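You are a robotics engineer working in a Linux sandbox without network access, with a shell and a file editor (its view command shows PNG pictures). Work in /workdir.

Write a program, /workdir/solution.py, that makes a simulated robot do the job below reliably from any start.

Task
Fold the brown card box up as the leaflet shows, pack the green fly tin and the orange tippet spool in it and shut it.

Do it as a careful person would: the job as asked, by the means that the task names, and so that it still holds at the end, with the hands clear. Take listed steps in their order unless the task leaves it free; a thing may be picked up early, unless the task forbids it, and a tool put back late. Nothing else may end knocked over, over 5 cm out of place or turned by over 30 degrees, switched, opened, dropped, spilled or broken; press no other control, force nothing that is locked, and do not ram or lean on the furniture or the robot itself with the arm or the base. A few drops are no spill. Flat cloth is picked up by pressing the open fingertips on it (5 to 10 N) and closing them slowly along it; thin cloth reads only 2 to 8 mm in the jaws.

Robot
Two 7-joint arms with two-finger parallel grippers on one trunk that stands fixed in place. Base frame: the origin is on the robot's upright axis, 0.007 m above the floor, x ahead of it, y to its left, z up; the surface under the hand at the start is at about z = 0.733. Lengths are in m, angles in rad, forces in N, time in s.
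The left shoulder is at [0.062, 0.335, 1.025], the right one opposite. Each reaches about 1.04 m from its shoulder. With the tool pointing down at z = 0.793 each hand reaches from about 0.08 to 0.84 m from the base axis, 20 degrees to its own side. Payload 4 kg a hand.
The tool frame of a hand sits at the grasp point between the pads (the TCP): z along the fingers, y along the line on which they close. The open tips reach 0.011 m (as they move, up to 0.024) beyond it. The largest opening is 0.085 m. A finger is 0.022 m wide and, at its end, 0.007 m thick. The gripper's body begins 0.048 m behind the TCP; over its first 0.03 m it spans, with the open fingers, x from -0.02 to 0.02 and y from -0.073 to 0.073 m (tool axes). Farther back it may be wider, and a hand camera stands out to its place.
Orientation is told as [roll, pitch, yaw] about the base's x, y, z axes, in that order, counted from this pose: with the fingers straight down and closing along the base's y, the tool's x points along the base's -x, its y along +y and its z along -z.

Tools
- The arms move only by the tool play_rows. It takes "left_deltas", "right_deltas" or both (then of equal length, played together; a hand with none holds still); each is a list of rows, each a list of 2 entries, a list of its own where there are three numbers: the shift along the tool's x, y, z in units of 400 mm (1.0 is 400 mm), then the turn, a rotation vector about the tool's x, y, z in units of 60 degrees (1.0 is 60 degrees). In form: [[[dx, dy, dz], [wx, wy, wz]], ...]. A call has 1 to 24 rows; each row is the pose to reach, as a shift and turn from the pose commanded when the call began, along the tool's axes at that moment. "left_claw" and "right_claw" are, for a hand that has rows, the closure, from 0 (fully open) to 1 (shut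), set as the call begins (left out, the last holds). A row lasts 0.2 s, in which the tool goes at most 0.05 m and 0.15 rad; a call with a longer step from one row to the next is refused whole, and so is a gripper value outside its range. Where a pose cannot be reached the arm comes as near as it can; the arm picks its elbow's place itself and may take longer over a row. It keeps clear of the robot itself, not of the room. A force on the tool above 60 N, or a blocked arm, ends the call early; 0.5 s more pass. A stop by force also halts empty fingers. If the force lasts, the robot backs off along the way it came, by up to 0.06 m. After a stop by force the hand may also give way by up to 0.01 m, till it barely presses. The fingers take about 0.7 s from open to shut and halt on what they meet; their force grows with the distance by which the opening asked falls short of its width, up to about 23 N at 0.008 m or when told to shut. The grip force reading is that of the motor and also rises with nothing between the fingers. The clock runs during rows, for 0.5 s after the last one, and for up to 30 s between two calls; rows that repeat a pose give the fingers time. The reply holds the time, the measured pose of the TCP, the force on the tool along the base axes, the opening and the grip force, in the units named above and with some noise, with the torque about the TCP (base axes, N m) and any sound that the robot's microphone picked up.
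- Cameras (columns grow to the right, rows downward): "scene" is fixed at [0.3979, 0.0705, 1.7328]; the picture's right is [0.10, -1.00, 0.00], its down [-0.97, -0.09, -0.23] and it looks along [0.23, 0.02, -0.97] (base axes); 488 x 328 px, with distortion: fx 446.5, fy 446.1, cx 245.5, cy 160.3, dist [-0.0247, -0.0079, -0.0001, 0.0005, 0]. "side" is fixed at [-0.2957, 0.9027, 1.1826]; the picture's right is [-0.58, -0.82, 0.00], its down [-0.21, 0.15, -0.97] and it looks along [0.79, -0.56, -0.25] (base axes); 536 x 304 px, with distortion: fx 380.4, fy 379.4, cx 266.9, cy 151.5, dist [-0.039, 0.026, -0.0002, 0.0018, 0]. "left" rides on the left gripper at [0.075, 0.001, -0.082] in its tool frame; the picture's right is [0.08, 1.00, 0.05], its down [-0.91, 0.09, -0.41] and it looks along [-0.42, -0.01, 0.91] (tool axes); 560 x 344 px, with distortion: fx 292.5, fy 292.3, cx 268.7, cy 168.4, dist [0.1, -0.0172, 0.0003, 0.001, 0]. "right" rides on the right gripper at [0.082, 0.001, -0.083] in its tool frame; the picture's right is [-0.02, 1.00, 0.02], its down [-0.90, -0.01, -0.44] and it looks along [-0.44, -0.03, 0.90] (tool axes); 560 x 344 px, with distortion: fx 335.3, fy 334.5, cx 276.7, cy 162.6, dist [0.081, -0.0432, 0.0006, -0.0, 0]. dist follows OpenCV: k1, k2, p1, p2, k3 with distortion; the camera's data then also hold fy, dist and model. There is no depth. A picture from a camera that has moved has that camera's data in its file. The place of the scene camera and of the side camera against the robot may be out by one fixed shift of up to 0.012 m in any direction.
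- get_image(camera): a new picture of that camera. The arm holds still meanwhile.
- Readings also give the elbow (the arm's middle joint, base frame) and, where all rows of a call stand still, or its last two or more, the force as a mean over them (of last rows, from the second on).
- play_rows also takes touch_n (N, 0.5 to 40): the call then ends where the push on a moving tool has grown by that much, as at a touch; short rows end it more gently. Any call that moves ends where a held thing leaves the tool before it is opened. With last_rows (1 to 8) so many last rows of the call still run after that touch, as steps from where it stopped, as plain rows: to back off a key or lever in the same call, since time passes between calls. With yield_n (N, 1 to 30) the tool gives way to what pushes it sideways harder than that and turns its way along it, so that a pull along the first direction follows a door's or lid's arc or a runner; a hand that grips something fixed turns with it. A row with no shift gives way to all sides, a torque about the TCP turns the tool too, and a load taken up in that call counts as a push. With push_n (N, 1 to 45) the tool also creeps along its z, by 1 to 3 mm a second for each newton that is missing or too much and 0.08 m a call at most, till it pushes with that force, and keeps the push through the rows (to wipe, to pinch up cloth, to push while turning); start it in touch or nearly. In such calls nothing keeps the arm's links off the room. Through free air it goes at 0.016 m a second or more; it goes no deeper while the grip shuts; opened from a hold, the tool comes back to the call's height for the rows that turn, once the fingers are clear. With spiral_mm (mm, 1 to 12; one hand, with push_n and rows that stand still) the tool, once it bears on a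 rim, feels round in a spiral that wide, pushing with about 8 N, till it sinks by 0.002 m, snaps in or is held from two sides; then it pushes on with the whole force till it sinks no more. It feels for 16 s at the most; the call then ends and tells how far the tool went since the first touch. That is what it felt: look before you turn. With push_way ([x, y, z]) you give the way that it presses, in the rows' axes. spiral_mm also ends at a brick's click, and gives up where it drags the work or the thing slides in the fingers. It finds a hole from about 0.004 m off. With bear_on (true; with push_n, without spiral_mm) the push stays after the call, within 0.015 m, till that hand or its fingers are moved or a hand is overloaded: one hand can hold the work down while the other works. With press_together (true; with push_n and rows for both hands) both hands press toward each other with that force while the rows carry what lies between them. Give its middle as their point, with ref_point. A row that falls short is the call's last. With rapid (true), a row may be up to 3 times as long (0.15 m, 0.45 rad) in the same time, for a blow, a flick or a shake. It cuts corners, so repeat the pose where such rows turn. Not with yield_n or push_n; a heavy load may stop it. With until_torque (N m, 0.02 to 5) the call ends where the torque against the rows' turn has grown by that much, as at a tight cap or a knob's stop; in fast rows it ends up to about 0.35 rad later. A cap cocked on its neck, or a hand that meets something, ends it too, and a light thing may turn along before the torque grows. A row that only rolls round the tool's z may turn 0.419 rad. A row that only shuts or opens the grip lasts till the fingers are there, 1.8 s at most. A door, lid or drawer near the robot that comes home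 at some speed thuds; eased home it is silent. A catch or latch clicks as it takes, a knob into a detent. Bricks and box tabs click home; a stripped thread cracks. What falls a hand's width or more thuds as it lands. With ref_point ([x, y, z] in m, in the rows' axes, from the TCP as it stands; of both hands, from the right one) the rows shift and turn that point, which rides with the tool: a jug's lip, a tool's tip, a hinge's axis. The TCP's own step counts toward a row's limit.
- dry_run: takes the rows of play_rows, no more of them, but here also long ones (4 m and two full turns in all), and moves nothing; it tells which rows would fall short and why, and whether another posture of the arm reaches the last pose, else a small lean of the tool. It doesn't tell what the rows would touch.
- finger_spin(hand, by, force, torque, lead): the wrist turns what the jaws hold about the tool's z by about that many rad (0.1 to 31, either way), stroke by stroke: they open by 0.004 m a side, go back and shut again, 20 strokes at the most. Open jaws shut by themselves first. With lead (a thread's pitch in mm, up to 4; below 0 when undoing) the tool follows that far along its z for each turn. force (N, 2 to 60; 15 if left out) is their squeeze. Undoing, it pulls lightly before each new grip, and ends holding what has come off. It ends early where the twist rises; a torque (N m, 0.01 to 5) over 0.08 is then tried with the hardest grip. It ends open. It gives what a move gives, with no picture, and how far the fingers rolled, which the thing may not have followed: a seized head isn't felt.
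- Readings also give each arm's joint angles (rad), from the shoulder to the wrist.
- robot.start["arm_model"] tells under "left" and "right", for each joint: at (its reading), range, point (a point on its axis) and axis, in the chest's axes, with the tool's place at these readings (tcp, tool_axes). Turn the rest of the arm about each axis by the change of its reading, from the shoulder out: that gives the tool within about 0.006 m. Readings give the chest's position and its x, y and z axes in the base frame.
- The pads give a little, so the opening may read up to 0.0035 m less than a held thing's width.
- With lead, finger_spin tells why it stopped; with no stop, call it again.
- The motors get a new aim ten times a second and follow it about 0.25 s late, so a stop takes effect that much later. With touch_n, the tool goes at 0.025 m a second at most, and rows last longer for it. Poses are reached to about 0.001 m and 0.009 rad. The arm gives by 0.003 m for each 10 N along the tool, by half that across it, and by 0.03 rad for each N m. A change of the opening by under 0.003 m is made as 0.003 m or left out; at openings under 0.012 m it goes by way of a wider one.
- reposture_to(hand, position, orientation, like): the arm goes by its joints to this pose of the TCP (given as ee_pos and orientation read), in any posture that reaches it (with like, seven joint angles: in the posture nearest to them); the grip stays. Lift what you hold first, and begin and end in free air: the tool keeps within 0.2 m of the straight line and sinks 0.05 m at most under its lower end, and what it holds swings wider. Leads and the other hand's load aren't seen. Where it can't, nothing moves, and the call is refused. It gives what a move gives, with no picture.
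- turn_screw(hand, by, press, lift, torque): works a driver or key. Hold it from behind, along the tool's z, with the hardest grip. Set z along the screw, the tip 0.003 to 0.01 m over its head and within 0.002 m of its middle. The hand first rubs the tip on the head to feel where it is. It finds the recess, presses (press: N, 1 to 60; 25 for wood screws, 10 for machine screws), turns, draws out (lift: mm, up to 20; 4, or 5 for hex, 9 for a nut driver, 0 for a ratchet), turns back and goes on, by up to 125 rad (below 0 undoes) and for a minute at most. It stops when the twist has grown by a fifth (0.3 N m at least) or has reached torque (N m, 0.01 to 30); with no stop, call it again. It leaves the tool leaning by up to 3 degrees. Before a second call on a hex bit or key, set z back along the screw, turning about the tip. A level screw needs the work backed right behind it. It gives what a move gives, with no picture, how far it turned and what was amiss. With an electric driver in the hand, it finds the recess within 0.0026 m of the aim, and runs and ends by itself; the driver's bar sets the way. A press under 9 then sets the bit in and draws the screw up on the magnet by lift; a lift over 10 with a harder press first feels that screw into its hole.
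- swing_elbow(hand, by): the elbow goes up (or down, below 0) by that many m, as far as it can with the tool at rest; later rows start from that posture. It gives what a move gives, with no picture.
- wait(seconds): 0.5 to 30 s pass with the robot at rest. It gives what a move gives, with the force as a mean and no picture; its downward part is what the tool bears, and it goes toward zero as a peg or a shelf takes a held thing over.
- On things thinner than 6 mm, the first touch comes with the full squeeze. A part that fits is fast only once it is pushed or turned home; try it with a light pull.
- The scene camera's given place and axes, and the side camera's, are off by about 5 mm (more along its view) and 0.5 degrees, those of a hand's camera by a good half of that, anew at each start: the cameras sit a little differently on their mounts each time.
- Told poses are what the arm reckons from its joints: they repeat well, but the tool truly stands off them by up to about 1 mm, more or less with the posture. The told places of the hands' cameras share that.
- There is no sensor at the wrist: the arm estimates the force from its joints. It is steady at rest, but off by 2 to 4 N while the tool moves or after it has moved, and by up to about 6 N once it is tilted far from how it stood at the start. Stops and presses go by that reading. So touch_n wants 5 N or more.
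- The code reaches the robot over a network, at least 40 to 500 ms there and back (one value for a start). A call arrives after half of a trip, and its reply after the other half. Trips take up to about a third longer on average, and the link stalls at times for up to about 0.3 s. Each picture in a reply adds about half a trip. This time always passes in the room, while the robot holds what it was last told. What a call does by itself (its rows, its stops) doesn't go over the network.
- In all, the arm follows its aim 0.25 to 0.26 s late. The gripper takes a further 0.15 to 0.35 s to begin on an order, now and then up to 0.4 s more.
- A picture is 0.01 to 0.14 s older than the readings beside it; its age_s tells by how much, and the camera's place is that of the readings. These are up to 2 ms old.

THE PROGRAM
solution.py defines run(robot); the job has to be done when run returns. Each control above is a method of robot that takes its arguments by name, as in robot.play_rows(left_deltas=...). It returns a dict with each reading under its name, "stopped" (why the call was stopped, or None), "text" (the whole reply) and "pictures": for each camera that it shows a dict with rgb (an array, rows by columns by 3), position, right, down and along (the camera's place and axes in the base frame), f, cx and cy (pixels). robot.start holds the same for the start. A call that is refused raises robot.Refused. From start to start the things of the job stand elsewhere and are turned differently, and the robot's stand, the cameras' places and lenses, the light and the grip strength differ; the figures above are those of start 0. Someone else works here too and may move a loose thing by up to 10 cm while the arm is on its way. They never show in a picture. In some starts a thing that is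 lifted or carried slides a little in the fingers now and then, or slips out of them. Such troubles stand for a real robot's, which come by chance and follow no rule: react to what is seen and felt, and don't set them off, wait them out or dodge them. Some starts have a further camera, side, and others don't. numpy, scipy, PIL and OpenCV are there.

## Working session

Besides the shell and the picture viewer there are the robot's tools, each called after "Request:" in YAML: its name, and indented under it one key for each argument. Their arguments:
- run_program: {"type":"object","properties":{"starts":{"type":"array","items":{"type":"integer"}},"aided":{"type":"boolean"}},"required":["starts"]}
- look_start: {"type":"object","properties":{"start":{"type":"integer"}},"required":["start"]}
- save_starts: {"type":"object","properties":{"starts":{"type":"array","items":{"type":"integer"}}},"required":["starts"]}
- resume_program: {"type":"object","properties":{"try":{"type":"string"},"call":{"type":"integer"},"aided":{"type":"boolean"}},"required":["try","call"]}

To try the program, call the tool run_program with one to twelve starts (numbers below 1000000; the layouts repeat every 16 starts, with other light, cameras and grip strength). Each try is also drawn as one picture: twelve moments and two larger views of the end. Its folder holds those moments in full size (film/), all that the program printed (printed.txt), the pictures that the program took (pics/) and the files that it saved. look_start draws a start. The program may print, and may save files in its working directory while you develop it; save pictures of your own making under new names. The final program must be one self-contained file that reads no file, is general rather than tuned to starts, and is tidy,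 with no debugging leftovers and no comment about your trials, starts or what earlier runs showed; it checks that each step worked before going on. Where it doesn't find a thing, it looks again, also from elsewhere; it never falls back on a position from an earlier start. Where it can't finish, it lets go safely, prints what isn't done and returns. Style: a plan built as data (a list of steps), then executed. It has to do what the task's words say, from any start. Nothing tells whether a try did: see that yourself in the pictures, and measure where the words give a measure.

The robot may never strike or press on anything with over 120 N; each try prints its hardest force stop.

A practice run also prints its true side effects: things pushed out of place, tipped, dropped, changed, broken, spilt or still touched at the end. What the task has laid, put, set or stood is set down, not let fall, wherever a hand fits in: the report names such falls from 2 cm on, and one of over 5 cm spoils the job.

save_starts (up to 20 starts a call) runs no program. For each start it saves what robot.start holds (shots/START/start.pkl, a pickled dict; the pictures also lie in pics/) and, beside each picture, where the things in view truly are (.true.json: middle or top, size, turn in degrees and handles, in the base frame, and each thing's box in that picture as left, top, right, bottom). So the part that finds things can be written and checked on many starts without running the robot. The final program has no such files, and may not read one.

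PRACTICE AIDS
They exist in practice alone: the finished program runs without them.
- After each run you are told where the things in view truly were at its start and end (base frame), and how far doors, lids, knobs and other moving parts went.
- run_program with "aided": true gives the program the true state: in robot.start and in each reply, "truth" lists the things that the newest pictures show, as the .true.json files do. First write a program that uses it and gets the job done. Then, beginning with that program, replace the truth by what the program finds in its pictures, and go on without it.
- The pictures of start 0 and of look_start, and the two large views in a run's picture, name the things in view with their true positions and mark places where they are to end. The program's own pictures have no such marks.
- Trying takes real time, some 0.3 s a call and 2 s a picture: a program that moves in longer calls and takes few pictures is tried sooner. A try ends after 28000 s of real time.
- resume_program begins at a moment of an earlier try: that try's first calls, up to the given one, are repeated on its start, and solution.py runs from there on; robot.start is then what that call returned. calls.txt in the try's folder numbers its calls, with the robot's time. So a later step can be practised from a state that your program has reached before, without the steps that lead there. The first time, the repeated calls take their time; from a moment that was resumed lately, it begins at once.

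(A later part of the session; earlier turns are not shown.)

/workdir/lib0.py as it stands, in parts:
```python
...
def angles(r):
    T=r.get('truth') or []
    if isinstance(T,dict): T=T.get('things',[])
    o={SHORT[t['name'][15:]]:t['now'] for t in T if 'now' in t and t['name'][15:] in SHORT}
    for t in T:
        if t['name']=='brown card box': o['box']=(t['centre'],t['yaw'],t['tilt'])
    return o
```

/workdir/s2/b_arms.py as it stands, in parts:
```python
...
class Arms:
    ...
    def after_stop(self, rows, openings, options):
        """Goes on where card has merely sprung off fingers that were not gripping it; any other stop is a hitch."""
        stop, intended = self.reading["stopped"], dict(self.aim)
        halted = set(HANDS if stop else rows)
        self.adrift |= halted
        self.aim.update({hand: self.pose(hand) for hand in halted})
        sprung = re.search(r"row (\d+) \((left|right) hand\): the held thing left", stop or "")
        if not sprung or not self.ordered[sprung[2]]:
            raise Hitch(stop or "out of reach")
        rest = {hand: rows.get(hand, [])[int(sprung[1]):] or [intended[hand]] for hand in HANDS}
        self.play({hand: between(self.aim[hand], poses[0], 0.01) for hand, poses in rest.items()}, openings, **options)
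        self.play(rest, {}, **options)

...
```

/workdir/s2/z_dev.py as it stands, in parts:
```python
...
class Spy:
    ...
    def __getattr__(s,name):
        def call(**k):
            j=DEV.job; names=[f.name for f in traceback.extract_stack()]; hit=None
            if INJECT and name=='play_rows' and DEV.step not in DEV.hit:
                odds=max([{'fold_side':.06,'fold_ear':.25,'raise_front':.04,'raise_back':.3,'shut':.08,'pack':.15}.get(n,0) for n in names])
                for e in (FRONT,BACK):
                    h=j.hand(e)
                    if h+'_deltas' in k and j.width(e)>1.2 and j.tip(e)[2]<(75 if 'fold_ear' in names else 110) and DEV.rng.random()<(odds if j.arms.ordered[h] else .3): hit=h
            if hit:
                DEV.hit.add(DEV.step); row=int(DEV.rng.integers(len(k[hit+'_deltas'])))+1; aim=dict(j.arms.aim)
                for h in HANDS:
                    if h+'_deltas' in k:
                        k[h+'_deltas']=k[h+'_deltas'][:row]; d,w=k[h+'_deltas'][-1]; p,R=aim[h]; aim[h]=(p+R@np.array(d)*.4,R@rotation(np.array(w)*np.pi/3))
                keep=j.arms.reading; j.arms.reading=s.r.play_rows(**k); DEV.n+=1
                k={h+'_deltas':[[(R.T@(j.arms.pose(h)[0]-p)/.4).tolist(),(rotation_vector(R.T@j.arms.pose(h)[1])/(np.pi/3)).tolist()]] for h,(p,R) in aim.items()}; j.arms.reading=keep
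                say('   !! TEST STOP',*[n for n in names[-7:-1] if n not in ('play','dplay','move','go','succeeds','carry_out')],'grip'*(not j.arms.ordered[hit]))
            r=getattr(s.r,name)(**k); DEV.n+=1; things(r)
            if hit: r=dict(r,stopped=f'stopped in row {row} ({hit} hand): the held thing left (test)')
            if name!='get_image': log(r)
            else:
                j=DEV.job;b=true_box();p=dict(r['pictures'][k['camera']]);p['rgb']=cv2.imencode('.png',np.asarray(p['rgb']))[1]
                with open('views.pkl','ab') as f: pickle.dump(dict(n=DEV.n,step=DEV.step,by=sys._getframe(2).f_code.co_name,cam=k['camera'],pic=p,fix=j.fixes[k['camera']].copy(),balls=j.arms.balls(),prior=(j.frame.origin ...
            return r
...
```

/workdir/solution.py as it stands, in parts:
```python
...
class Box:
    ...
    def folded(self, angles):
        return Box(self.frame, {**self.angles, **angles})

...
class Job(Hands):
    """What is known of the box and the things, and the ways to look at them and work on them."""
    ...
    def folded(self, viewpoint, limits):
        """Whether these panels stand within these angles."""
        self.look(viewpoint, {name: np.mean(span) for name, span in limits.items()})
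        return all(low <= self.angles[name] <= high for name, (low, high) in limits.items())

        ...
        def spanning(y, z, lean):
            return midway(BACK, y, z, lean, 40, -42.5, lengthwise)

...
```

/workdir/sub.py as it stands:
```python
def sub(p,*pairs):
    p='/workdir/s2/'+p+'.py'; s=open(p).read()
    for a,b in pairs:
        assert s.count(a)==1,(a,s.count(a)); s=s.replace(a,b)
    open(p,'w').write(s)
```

Request:
run_program:
  starts: [1,4,8,13]
  aided: true

```text
start 1: the program ran to its end; ended at 779 s after 424 calls; force stops 0; side effects: none; picture: runs/065_start1/film.png
truly, at the start (base frame, m): brown card box middle [0.538, 0.149, 0.746], turned 5.0 degrees; green fly tin middle [0.669, 0.453, 0.753], turned -81.0 degrees; brown card box inside top [0.538, 0.15, 0.747], turned 5.0 degrees; orange tippet spool middle [0.671, -0.252, 0.752], turned -86.0 degrees; brown card box lid middle [0.524, 0.326, 0.746], turned to -0.0 degrees (shut 90.0, open 0.0); brown card box lid flap middle [0.517, 0.408, 0.746], turned to -0.0 degrees (shut 90.0, open 0.0); brown card box right lid wing middle [0.63, 0.338, 0.746], turned to 0.0 degrees (shut 90.0, open 0.0); brown card box back wall middle [0.53, 0.24, 0.746], turned to -0.0 degrees (shut 90.0, open 0.0); brown card box left lid wing middle [0.417, 0.321, 0.746], turned to 0.0 degrees (shut 90.0, open 0.0); brown card box right back ear middle [0.649, 0.248, 0.746], turned to 0.0 degrees (shut 90.0, open 0.0); brown card box left back ear middle [0.412, 0.229, 0.746], turned to 0.0 degrees (shut 90.0, open 0.0); brown card box left front ear middle [0.426, 0.049, 0.746], turned to -0.0 degrees (shut 90.0, open 0.0); brown card box right side middle [0.657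, 0.158, 0.746], turned to -0.0 degrees (shut 90.0, open 0.0); brown card box left side middle [0.419, 0.139, 0.746], turned to -0.0 degrees (shut 90.0, open 0.0); brown card box inner wall middle [0.55, -0.004, 0.746], turned to 0.0 degrees (shut 90.0, open 0.0); brown card box wall top middle [0.548, 0.026, 0.746], turned to -0.0 degrees (shut 90.0, open 0.0)
truly, at the end (base frame, m): brown card box middle [0.567, -0.103, 0.746], turned 10.0 degrees; green fly tin middle [0.612, -0.091, 0.756], turned -81.0 degrees; brown card box inside top [0.567, -0.101, 0.747], turned 10.0 degrees; orange tippet spool middle [0.539, -0.1, 0.755], turned -118.0 degrees; brown card box wall top middle [0.577, -0.163, 0.801], turned to 89.4 degrees (shut 90.0, open 0.0); brown card box front wall middle [0.578, -0.166, 0.774], turned to 89.5 degrees (shut 90.0, open 0.0); brown card box lid flap middle [0.576, -0.155, 0.779], turned to 87.7 degrees (shut 90.0, open 0.0); brown card box back wall middle [0.556, -0.039, 0.774], turned to 87.7 degrees (shut 90.0, open 0.0); brown card box inner wall middle [0.577, -0.159, 0.774], turned to 89.9 degrees (shut 90.0, open 0.0); brown card box left front ear middle [0.516, -0.174, 0.774], turned to 89.6 degrees (shut 90.0, open 0.0); brown card box right front ear middle [0.639, -0.152, 0.774], turned to 89.6 degrees (shut 90.0, open 0.0); brown card box right back ear middle [0.618, -0.032, 0.774], turned to 89.5 degrees (shut 90.0, open 0.0); brown card box left back ear middle [0.495, -0.053, 0.774], turned to 89.5 degrees (shut 90.0, open 0.0); brown card box lid middle [0.566, -0.096, 0.801], turned to 92.0 degrees (shut 90.0, open 0.0); brown card box right lid wing middle [0.651, -0.084, 0.781], turned to 93.2 degrees (shut 90.0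, open 0.0); brown card box left lid wing middle [0.481, -0.114, 0.781], turned to 92.3 degrees (shut 90.0, open 0.0)
truly, parts that move: brown card box lid turns from 90 (shut) to 0 (open) degrees: -0 at the start, -1.6 to 92 on the way, 92 at the end; brown card box lid flap turns from 90 (shut) to 0 (open) degrees: -0 at the start, -0 to 114.2 on the way, 87.7 at the end; brown card box right lid wing turns from 90 (shut) to 0 (open) degrees: 0 at the start, 0 to 162.7 on the way, 93.2 at the end; brown card box back wall turns from 90 (shut) to 0 (open) degrees: -0 at the start, -0.1 to 90.5 on the way, 87.7 at the end; brown card box left lid wing turns from 90 (shut) to 0 (open) degrees: 0 at the start, 0 to 162.4 on the way, 92.3 at the end; brown card box right back ear turns from 90 (shut) to 0 (open) degrees: 0 at the start, -27.9 to 153 on the way, 89.5 at the end; brown card box left back ear turns from 90 (shut) to 0 (open) degrees: 0 at the start, -27.9 to 153 on the way, 89.5 at the end; brown card box left front ear turns from 90 (shut) to 0 (open) degrees: -0 at the start, -27.9 to 152.5 on the way, 89.6 at the end

start 4: the program ran to its end; ended at 707 s after 446 calls; force stops 0; side effects: none; picture: runs/065_start4/film.png
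truly, at the start (base frame, m): brown card box middle [0.522, 0.113, 0.74], turned 176.0 degrees; green fly tin middle [0.516, 0.496, 0.747], turned -11.0 degrees; brown card box inside top [0.522, 0.111, 0.742], turned 176.0 degrees; orange tippet spool middle [0.675, -0.141, 0.746], turned -40.0 degrees; brown card box lid flap middle [0.504, -0.146, 0.74], turned to -0.0 degrees (shut 90.0, open 0.0); brown card box lid middle [0.51, -0.065, 0.74], turned to -0.0 degrees (shut 90.0, open 0.0); brown card box left lid wing middle [0.616, -0.075, 0.74], turned to 0.0 degrees (shut 90.0, open 0.0); brown card box right lid wing middle [0.403, -0.06, 0.74], turned to 0.0 degrees (shut 90.0, open 0.0); brown card box back wall middle [0.516, 0.022, 0.74], turned to -0.0 degrees (shut 90.0, open 0.0); brown card box left back ear middle [0.634, 0.015, 0.74], turned to 0.0 degrees (shut 90.0, open 0.0); brown card box inner wall middle [0.532, 0.266, 0.74], turned to -0.0 degrees (shut 90.0, open 0.0); brown card box wall top middle [0.53, 0.235, 0.74], turned to -0.0 degrees (shut 90.0, open 0.0); brown card box right back ear middle [0.397, 0.031, 0.74], turned to 0.0 degrees (shut 90.0, open 0.0); brown card box right front ear middle [0.409, 0.211, 0.74], turned to -0.0 degrees (shut 90.0, open 0.0); brown card box front wall middle [0.528, 0.205, 0.74], turned to -0.0 degrees (shut 90.0, open 0.0); brown card box left side middle [0.641, 0.105, 0.74], turned to -0.0 degrees (shut 90.0, open 0.0)
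truly, at the end (base frame, m): brown card box middle [0.502, 0.143, 0.74], turned -179.0 degrees; green fly tin middle [0.547, 0.142, 0.75], turned -88.0 degrees; brown card box inside top [0.502, 0.141, 0.742], turned -179.0 degrees; orange tippet spool middle [0.474, 0.139, 0.749], turned -1.0 degrees; brown card box wall top middle [0.501, 0.204, 0.795], turned to 94.0 degrees (shut 90.0, open 0.0); brown card box front wall middle [0.501, 0.207, 0.768], turned to 89.5 degrees (shut 90.0, open 0.0); brown card box lid flap middle [0.501, 0.195, 0.774], turned to 88.1 degrees (shut 90.0, open 0.0); brown card box back wall middle [0.503, 0.078, 0.768], turned to 87.7 degrees (shut 90.0, open 0.0); brown card box inner wall middle [0.501, 0.2, 0.768], turned to 85.2 degrees (shut 90.0, open 0.0); brown card box right front ear middle [0.438, 0.203, 0.768], turned to 89.6 degrees (shut 90.0, open 0.0); brown card box left front ear middle [0.563, 0.205, 0.768], turned to 89.6 degrees (shut 90.0, open 0.0); brown card box right back ear middle [0.44, 0.081, 0.768], turned to 89.5 degrees (shut 90.0, open 0.0); brown card box lid middle [0.502, 0.136, 0.796], turned to 91.6 degrees (shut 90.0, open 0.0); brown card box left back ear middle [0.565, 0.083, 0.768], turned to 89.5 degrees (shut 90.0, open 0.0); brown card box left lid wing middle [0.587, 0.14, 0.776], turned to 95.7 degrees (shut 90.0, open 0.0); brown card box right lid wing middle [0.414, 0.137, 0.776], turned to 89.1 degrees (shut 90.0, open 0.0)
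truly, parts that move: brown card box lid flap turns from 90 (shut) to 0 (open) degrees: -0 at the start, -0 to 114.2 on the way, 88.1 at the end; brown card box lid turns from 90 (shut) to 0 (open) degrees: -0 at the start, -0.9 to 91.6 on the way, 91.6 at the end; brown card box left lid wing turns from 90 (shut) to 0 (open) degrees: 0 at the start, 0 to 162.2 on the way, 95.7 at the end; brown card box right lid wing turns from 90 (shut) to 0 (open) degrees: 0 at the start, 0 to 160.5 on the way, 89.1 at the end; brown card box back wall turns from 90 (shut) to 0 (open) degrees: -0 at the start, -0.1 to 90.5 on the way, 87.7 at the end; brown card box left back ear turns from 90 (shut) to 0 (open) degrees: 0 at the start, -27.9 to 150.5 on the way, 89.5 at the end; brown card box inner wall turns from 90 (shut) to 0 (open) degrees: -0 at the start, -0 to 109.1 on the way, 85.2 at the end; brown card box wall top turns from 90 (shut) to 0 (open) degrees: -0 at the start, -0.6 to 97.2 on the way, 94 at the end

start 8: the program ran to its end; ended at 1002 s after 485 calls; force stops 0; side effects: none; picture: runs/065_start8/film.png
truly, at the start (base frame, m): brown card box middle [0.552, -0.052, 0.738], turned 157.0 degrees; green fly tin middle [0.703, 0.244, 0.745], turned 77.0 degrees; brown card box inside top [0.552, -0.053, 0.74], turned 157.0 degrees; orange tippet spool middle [0.583, -0.398, 0.745], turned -118.0 degrees; brown card box lid flap middle [0.449, -0.29, 0.738], turned to -0.0 degrees (shut 90.0, open 0.0); brown card box left lid wing middle [0.579, -0.261, 0.738], turned to 0.0 degrees (shut 90.0, open 0.0); brown card box lid middle [0.481, -0.215, 0.738], turned to -0.0 degrees (shut 90.0, open 0.0); brown card box right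 front ear middle [0.479, 0.078, 0.738], turned to -0.0 degrees (shut 90.0, open 0.0); brown card box inner wall middle [0.613, 0.089, 0.738], turned to 0.0 degrees (shut 90.0, open 0.0); brown card box wall top middle [0.601, 0.061, 0.738], turned to -0.0 degrees (shut 90.0, open 0.0); brown card box front wall middle [0.589, 0.032, 0.738], turned to -0.0 degrees (shut 90.0, open 0.0); brown card box back wall middle [0.516, -0.136, 0.738], turned to -0.0 degrees (shut 90.0, open 0.0); brown card box left back ear middle [0.626, -0.182, 0.738], turned to 0.0 degrees (shut 90.0, open 0.0); brown card box right lid wing middle [0.382, -0.175, 0.738], turned to 0.0 degrees (shut 90.0, open 0.0); brown card box right side middle [0.443, -0.004, 0.738], turned to -0.0 degrees (shut 90.0, open 0.0); brown card box right back ear middle [0.407, -0.087, 0.738], turned to 0.0 degrees (shut 90.0, open 0.0)
truly, at the end (base frame, m): brown card box middle [0.521, -0.051, 0.738], turned -175.0 degrees; green fly tin middle [0.569, -0.051, 0.748], turned 97.0 degrees; brown card box inside top [0.521, -0.053, 0.74], turned -175.0 degrees; orange tippet spool middle [0.494, -0.055, 0.748], turned -78.0 degrees; brown card box wall top middle [0.515, 0.01, 0.793], turned to 89.4 degrees (shut 90.0, open 0.0); brown card box front wall middle [0.515, 0.013, 0.766], turned to 89.5 degrees (shut 90.0, open 0.0); brown card box lid flap middle [0.516, 0.001, 0.772], turned to 88.2 degrees (shut 90.0, open 0.0); brown card box back wall middle [0.528, -0.116, 0.766], turned to 87.7 degrees (shut 90.0, open 0.0); brown card box inner wall middle [0.516, 0.006, 0.766], turned to 89.8 degrees (shut 90.0, open 0.0); brown card box left front ear middle [0.577, 0.016, 0.766], turned to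 89.6 degrees (shut 90.0, open 0.0); brown card box right front ear middle [0.453, 0.004, 0.766], turned to 89.6 degrees (shut 90.0, open 0.0); brown card box left back ear middle [0.589, -0.106, 0.766], turned to 89.5 degrees (shut 90.0, open 0.0); brown card box lid middle [0.522, -0.058, 0.794], turned to 91.5 degrees (shut 90.0, open 0.0); brown card box right back ear middle [0.465, -0.118, 0.766], turned to 89.4 degrees (shut 90.0, open 0.0); brown card box left lid wing middle [0.606, -0.047, 0.774], turned to 96.6 degrees (shut 90.0, open 0.0); brown card box right lid wing middle [0.437, -0.063, 0.774], turned to 95.3 degrees (shut 90.0, open 0.0)
truly, parts that move: brown card box lid flap turns from 90 (shut) to 0 (open) degrees: -0 at the start, -0 to 113.3 on the way, 88.2 at the end; brown card box left lid wing turns from 90 (shut) to 0 (open) degrees: 0 at the start, 0 to 162.9 on the way, 96.6 at the end; brown card box lid turns from 90 (shut) to 0 (open) degrees: -0 at the start, -2.3 to 91.5 on the way, 91.5 at the end; brown card box right front ear turns from 90 (shut) to 0 (open) degrees: -0 at the start, -18 to 152.5 on the way, 89.6 at the end; brown card box inner wall turns from 90 (shut) to 0 (open) degrees: 0 at the start, 0 to 109 on the way, 89.8 at the end; brown card box wall top turns from 90 (shut) to 0 (open) degrees: -0 at the start, -0.4 to 96.9 on the way, 89.4 at the end; brown card box front wall turns from 90 (shut) to 0 (open) degrees: -0 at the start, -0 to 92.6 on the way, 89.5 at the end; brown card box back wall turns from 90 (shut) to 0 (open) degrees: -0 at the start, -0.1 to 90.5 on the way, 87.7 at the end

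start 13: the program ran to its end; ended at 864 s after 475 calls; force stops 0; side effects: none; picture: runs/065_start13/film.png
truly, at the start (base frame, m): brown card box middle [0.564, 0.126, 0.751], turned 158.0 degrees; green fly tin middle [0.681, 0.352, 0.757], turned 47.0 degrees; brown card box inside top [0.564, 0.125, 0.752], turned 158.0 degrees; orange tippet spool middle [0.593, -0.298, 0.757], turned -87.0 degrees; brown card box left lid wing middle [0.596, -0.082, 0.751], turned to 0.0 degrees (shut 90.0, open 0.0); brown card box lid flap middle [0.467, -0.115, 0.751], turned to 0.0 degrees (shut 90.0, open 0.0); brown card box lid middle [0.498, -0.039, 0.751], turned to -0.0 degrees (shut 90.0, open 0.0); brown card box back wall middle [0.53, 0.041, 0.751], turned to -0.0 degrees (shut 90.0, open 0.0); brown card box left back ear middle [0.641, -0.002, 0.751], turned to 0.0 degrees (shut 90.0, open 0.0); brown card box right lid wing middle [0.397, -0.002, 0.751], turned to 0.0 degrees (shut 90.0, open 0.0); brown card box right front ear middle [0.488, 0.254, 0.751], turned to -0.0 degrees (shut 90.0, open 0.0); brown card box right side middle [0.454, 0.171, 0.751], turned to -0.0 degrees (shut 90.0, open 0.0); brown card box front wall middle [0.599, 0.211, 0.751], turned to -0.0 degrees (shut 90.0, open 0.0); brown card box wall top middle [0.61, 0.24, 0.751], turned to -0.0 degrees (shut 90.0, open 0.0); brown card box inner wall middle [0.622, 0.268, 0.751], turned to 0.0 degrees (shut 90.0, open 0.0); brown card box right back ear middle [0.42, 0.087, 0.751], turned to 0.0 degrees (shut 90.0, open 0.0)
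truly, at the end (base frame, m): brown card box middle [0.541, 0.108, 0.751], turned 172.0 degrees; green fly tin middle [0.585, 0.096, 0.76], turned 83.0 degrees; brown card box inside top [0.541, 0.106, 0.752], turned 172.0 degrees; orange tippet spool middle [0.515, 0.109, 0.76], turned -47.0 degrees; brown card box wall top middle [0.55, 0.168, 0.806], turned to 94.5 degrees (shut 90.0, open 0.0); brown card box front wall middle [0.551, 0.171, 0.778], turned to 89.5 degrees (shut 90.0, open 0.0); brown card box lid flap middle [0.549, 0.16, 0.784], turned to 88.2 degrees (shut 90.0, open 0.0); brown card box back wall middle [0.532, 0.043, 0.778], turned to 87.7 degrees (shut 90.0, open 0.0); brown card box inner wall middle [0.55, 0.164, 0.778], turned to 84.7 degrees (shut 90.0, open 0.0); brown card box right front ear middle [0.489, 0.177, 0.778], turned to 89.6 degrees (shut 90.0, open 0.0); brown card box left front ear middle [0.612, 0.159, 0.778], turned to 89.6 degrees (shut 90.0, open 0.0); brown card box left back ear middle [0.594, 0.038, 0.778], turned to 89.5 degrees (shut 90.0, open 0.0); brown card box lid middle [0.54, 0.101, 0.807], turned to 91.5 degrees (shut 90.0, open 0.0); brown card box right back ear middle [0.471, 0.056, 0.778], turned to 89.5 degrees (shut 90.0, open 0.0); brown card box left lid wing middle [0.626, 0.091, 0.787], turned to 93.4 degrees (shut 90.0, open 0.0); brown card box right lid wing middle [0.457, 0.116, 0.787], turned to 95.6 degrees (shut 90.0, open 0.0)
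truly, parts that move: brown card box left lid wing turns from 90 (shut) to 0 (open) degrees: 0 at the start, 0 to 160.8 on the way, 93.4 at the end; brown card box lid flap turns from 90 (shut) to 0 (open) degrees: 0 at the start, 0 to 112.4 on the way, 88.2 at the end; brown card box lid turns from 90 (shut) to 0 (open) degrees: -0 at the start, -1.3 to 91.5 on the way, 91.5 at the end; brown card box back wall turns from 90 (shut) to 0 (open) degrees: -0 at the start, -0.1 to 90.5 on the way, 87.7 at the end; brown card box left back ear turns from 90 (shut) to 0 (open) degrees: 0 at the start, -27.9 to 150.9 on the way, 89.5 at the end; brown card box right lid wing turns from 90 (shut) to 0 (open) degrees: 0 at the start, 0 to 165.7 on the way, 95.6 at the end; brown card box right front ear turns from 90 (shut) to 0 (open) degrees: -0 at the start, -23.9 to 155.7 on the way, 89.6 at the end; brown card box right side turns from 90 (shut) to 0 (open) degrees: -0 at the start, -0 to 144.9 on the way, 89.8 at the end
```

```bash
cd /workdir && ./S 065 | sed 's/stopped in row//g; s/the held thing left//g; s/!! TEST STOP/TS/g'
```

```text
-- 065_start1: [2] TS lift_edge hook ; [3] TS lift_edge hook bear ; [4] TS fold_ear ; [5] TS fold_ear ; [7] TS fold_ear ; [13] TS raise_back grip_card grip grip; [13] HITCH back wall up:  1 (left hand):  (test); [14] TS pack set_down ; [16] TS pack pick grip grip; [16] HITCH spool packed:  1 (right hand):  (test); [17] TS shut grip; [17] HITCH lid shut:  6 (right hand):  (test); [17] !! share 0.18; [17] DONE; [17] real 1086; 
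   looks/step: 13:2 16:2 17:2 
-- 065_start13: [2] TS lift_edge hook ; [3] TS lift_edge hook bear ; [4] TS folded look stand_back grip; [5] TS fold_ear ; [7] TS fold_ear ; [8] TS raise_front grip; [8] HITCH front wall up:  1 (left hand):  (test); [14] TS pack pick grip grip; [14] HITCH tin packed:  1 (left hand):  (test); [16] TS pick carry grip; [16] HITCH spool packed:  1 (right hand):  (test); [17] TS shut grip; [17] HITCH lid shut:  5 (left hand):  (test); [17] DONE; [17] real 1168; 
   looks/step: 8:2 11:2 14:2 16:2 17:2 
-- 065_start4: [2] TS lift_edge hook ; [2] !! share 0.92; [3] TS lift_edge hook ; [3] !! share 0.92; [4] TS fold_ear ; [4] !! share 0.92; [5] TS fold_ear ; [6] TS fold_ear ; [7] TS folded look stand_back grip; [8] TS raise_front hook ; [13] TS raise_back grip; [13] HITCH back wall up:  5 (right hand):  (test); [14] TS pack pick grip grip; [14] HITCH tin packed:  1 (left hand):  (test); [16] TS pick carry grip; [16] HITCH spool packed:  1 (right hand):  (test); [17] TS shut ; [17] DONE; [17] real 965; 
   looks/step: 13:2 14:2 16:2 
-- 065_start8: [2] TS fold_side crease ; [3] TS lift_edge hook ; [4] TS fold_ear ; [5] TS fold_ear ; [6] TS fold_ear ; [7] TS fold_ear ; [8] TS raise_front grip_card grip grip; [8] HITCH front wall up:  1 (left hand):  (test); [13] TS raise_back grip; [13] HITCH back wall up:  8 (right hand):  (test); [14] TS pack carry grip; [14] HITCH tin packed:  11 (left hand):  (test); [16] TS pack carry grip; [16] HITCH spool packed:  2 (right hand):  (test); [17] TS shut ; [17] DONE; [17] real 1253; 
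   looks/step: 1:2 8:2 13:2 14:2 16:2 
```

```bash
cd /workdir && sed -n '/^== 17 /,$p' runs/065_start1/log.txt | cut -c1-200 | head -24; echo; sed -n '/^== 17 /,$p' runs/065_start13/log.txt | cut -c1-200 | head -14; ./V 065_start8 1 | tail -22
```

```text
== 17 lid shut (call 386)
   !! TEST STOP shut grip
#388 709s shut: F[0.0 -46.7 92.1]f[1 2 1] B[-1.7 217.6 196.4]f[2 2 -1]w85 stopped in row 6 (right hand): the held thing left (test)
HITCH lid shut: stopped in row 6 (right hand): the held thing left (test)
#389 710s let_go: F[0.2 -47.0 102.4]f[0 1 -2] B[-1.4 217.7 206.8]f[1 2 -1]w85 
#390 712s stand_back: F[0.5 -109.5 130.2]f[-0 3 0] B[1.2 109.9 130.6]f[2 2 0] box[-24.3 -91.5 -0.1 5.6] lid=-1 flap=68 tin[-71 -89 11]t0 spool[3 -93 10]t0 
#391 714s stand_back: B[0.4 110.9 130.6]f[1 2 -2] box[-26.4 -94.9 -0.1 7.0] flap=61 tin[-73 -93 11]t0 spool[2 -98 10]t0 
#392 717s stand_back: 
   !! share 0.18
#395 722s clear_view: B[60.8 481.7 276.3]f[2 0 -0] box[-26.6 -102.6 -0.1 6.4] BW=32 
#396 725s clear_view: F[110.3 -473.7 276.3]f[1 2 -1] B[59.9 480.7 276.1]f[2 1 0] flap=58 
#398 729s stand_back: F[-0.2 -109.8 130.1]f[-0 2 0] B[0.6 109.6 130.4]f[1 2 -2] box[0.3 -1.7 -0.1 -0.0] 
   seen-true [1.3 0.4 0.1 0.2] flap=81/58
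#401 735s shut: F[-0.1 -74.5 46.8]f[0 2 -0] B[-0.1 250.2 38.6]f[1 3 -2]w85 box[-1.3 0.5 -0.1 -0.5] flap=53 
#402 739s shut: B[0.1 124.4 129.4]f[1 4 0]w85 BW=81 lid=4 
#403 740s shut: B[0.0 106.7 120.2]f[1 4 -1]w85 BW=88 
#404 741s shut: B[-0.2 77.2 111.7]f[1 4 1]w85 BW=90 lid=19 
#405 743s shut: B[0.2 54.8 93.3]f[1 5 1]w85 lid=39 
#406 744s shut: B[0.5 43.6 75.6]f[1 3 1]w85 lid=54 
#407 745s shut: B[0.1 30.9 74.0]f[1 4 1]w85 lid=60 
#408 748s shut: F[-0.3 -84.8 106.4]f[1 -0 -1] box[-0.8 -1.0 -0.5 0.2] 
#409 749s shut: F[-0.2 -78.9 96.4]f[1 -0 -0] flap=61 
#410 751s shut: F[-0.3 -70.5 89.2]f[-1 -1 0] B[0.0 29.2 73.8]f[2 4 0]w85 flap=80 
#411 752s shut: F[-0.0 -63.6 83.5]f[1 -3 -0] lid=62 flap=93 

== 17 lid shut (call 443)
   !! TEST STOP shut grip
#445 809s shut: F[-0.0 -46.4 92.1]f[2 0 -3] B[-1.7 202.9 198.7]f[2 -1 -1]w85 stopped in row 5 (left hand): the held thing left (test)
HITCH lid shut: stopped in row 5 (left hand): the held thing left (test)
#446 810s let_go: F[0.3 -46.4 102.5]f[1 -0 -4] B[-1.6 203.3 208.8]f[2 1 -0]w85 
#447 813s stand_back: F[-0.3 -110.6 131.2]f[2 -1 -4] B[-0.5 110.3 129.9]f[2 -1 2] 
#448 815s stand_back: 
#449 816s stand_back: 
   seen-true [-0.1 -0.2 0.7 -0.2] IW=89/85 BW=36/44 lid=13/1 flap=88/56 NW=99/96
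#452 822s shut: F[-0.5 -74.3 47.7]f[3 -0 -4] B[-0.3 246.2 45.9]f[2 -0 -0]w85 box[-0.1 3.7 -0.7 0.3] lid=-1 flap=52 
#453 825s shut: B[0.0 123.7 128.9]f[-0 -1 0]w85 box[-0.2 0.4 0.3 0.1] BW=81 lid=4 spool[27 4 12]t1 
#454 826s shut: B[0.1 106.0 119.9]f[2 -0 1]w85 BW=88 spool[26 3 10]t0 
#455 828s shut: B[-0.1 76.8 110.3]f[1 1 3]w85 BW=90 lid=19 
#456 829s shut: B[-0.3 53.8 92.7]f[1 -0 3]w85 lid=39 
== 1 blank laid ready (call 15)
#16 49s slide: F[-108.4 -114.3 6.2]f[2 -2 12] B[55.8 181.5 6.2]f[1 2 15] box[-40.1 8.8 -1.1 -27.5] 
#17 52s slide: F[-5.3 -140.1 6.1]f[-8 1 11] B[4.2 194.9 6.3]f[6 2 17] box[-19.2 -1.3 -1.1 -8.6] 
#18 54s slide: F[19.6 -142.6 6.4]f[-6 3 11] B[-9.0 195.1 6.3]f[5 -2 16] box[-15.3 -2.7 -1.1 -4.2] 
#19 56s let_go: F[19.7 -143.1 16.5]f[0 1 -1] B[-8.7 195.5 16.4]f[-1 1 1] 
   seen-true [0.6 0.1 1.1 0.1]
#23 64s slide: F[-24.3 -142.3 6.1]f[2 -1 11] B[1.3 191.7 6.3]f[-0 1 15] 
#24 68s slide: F[-6.3 -140.7 6.3]f[-5 0 11] B[1.5 192.9 6.4]f[1 -1 16] box[-12.0 -2.1 -1.1 -3.3] 
#25 69s slide: F[9.1 -139.1 6.5]f[-6 1 10] B[0.9 194.9 6.2]f[1 -3 15] box[-6.6 -0.2 -1.1 -1.8] 
#26 71s let_go: F[9.3 -139.4 16.4]f[-1 1 -2] B[0.5 194.9 16.3]f[-1 -0 0] 
   seen-true [0.3 0.2 1.1 -0.0]
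== 2 near side up (call 29)
```

```bash
cd /workdir && python3 - <<'E'
from sub import sub
sub('g_job',('''        self.angles["flap"] = 88.0
        return self.folded("shut", {"back wall": (78, 98), "lid": (84, 100)})''','''        tucked = self.angles["flap"] > 80
        return self.folded("shut" if tucked else "open", {"back wall": (78, 98), "lid": (84, 100)}) and tucked'''),
('''BACK: [spanning(*back)]})
''','''BACK: [spanning(*back)]})
        self.angles["flap"] = 88.0
'''))
sub('h_plan',('(Job.lies_inside, "spool", 0, 55)','(Job.lies_inside, "spool", -55, 55)'))
E
./B; python3 fake.py 0 | tail -1; ./F; cp solution.py final_066.py; rm -rf s2_060; cp -r s2 s2_066
diff final_060.py solution.py | grep -c '^>'
```

```text
-- 0 t=612 calls=315
unused ['across', 'at_wing', 'carried', 'cost', 'draw', 'flaws', 'leg', 'merit', 'misses', 'path_cost', 'place_cost', 'pushing', 'room', 'run', 'spanning', 'succeeds', 'unpack', 'views_from']
96
```

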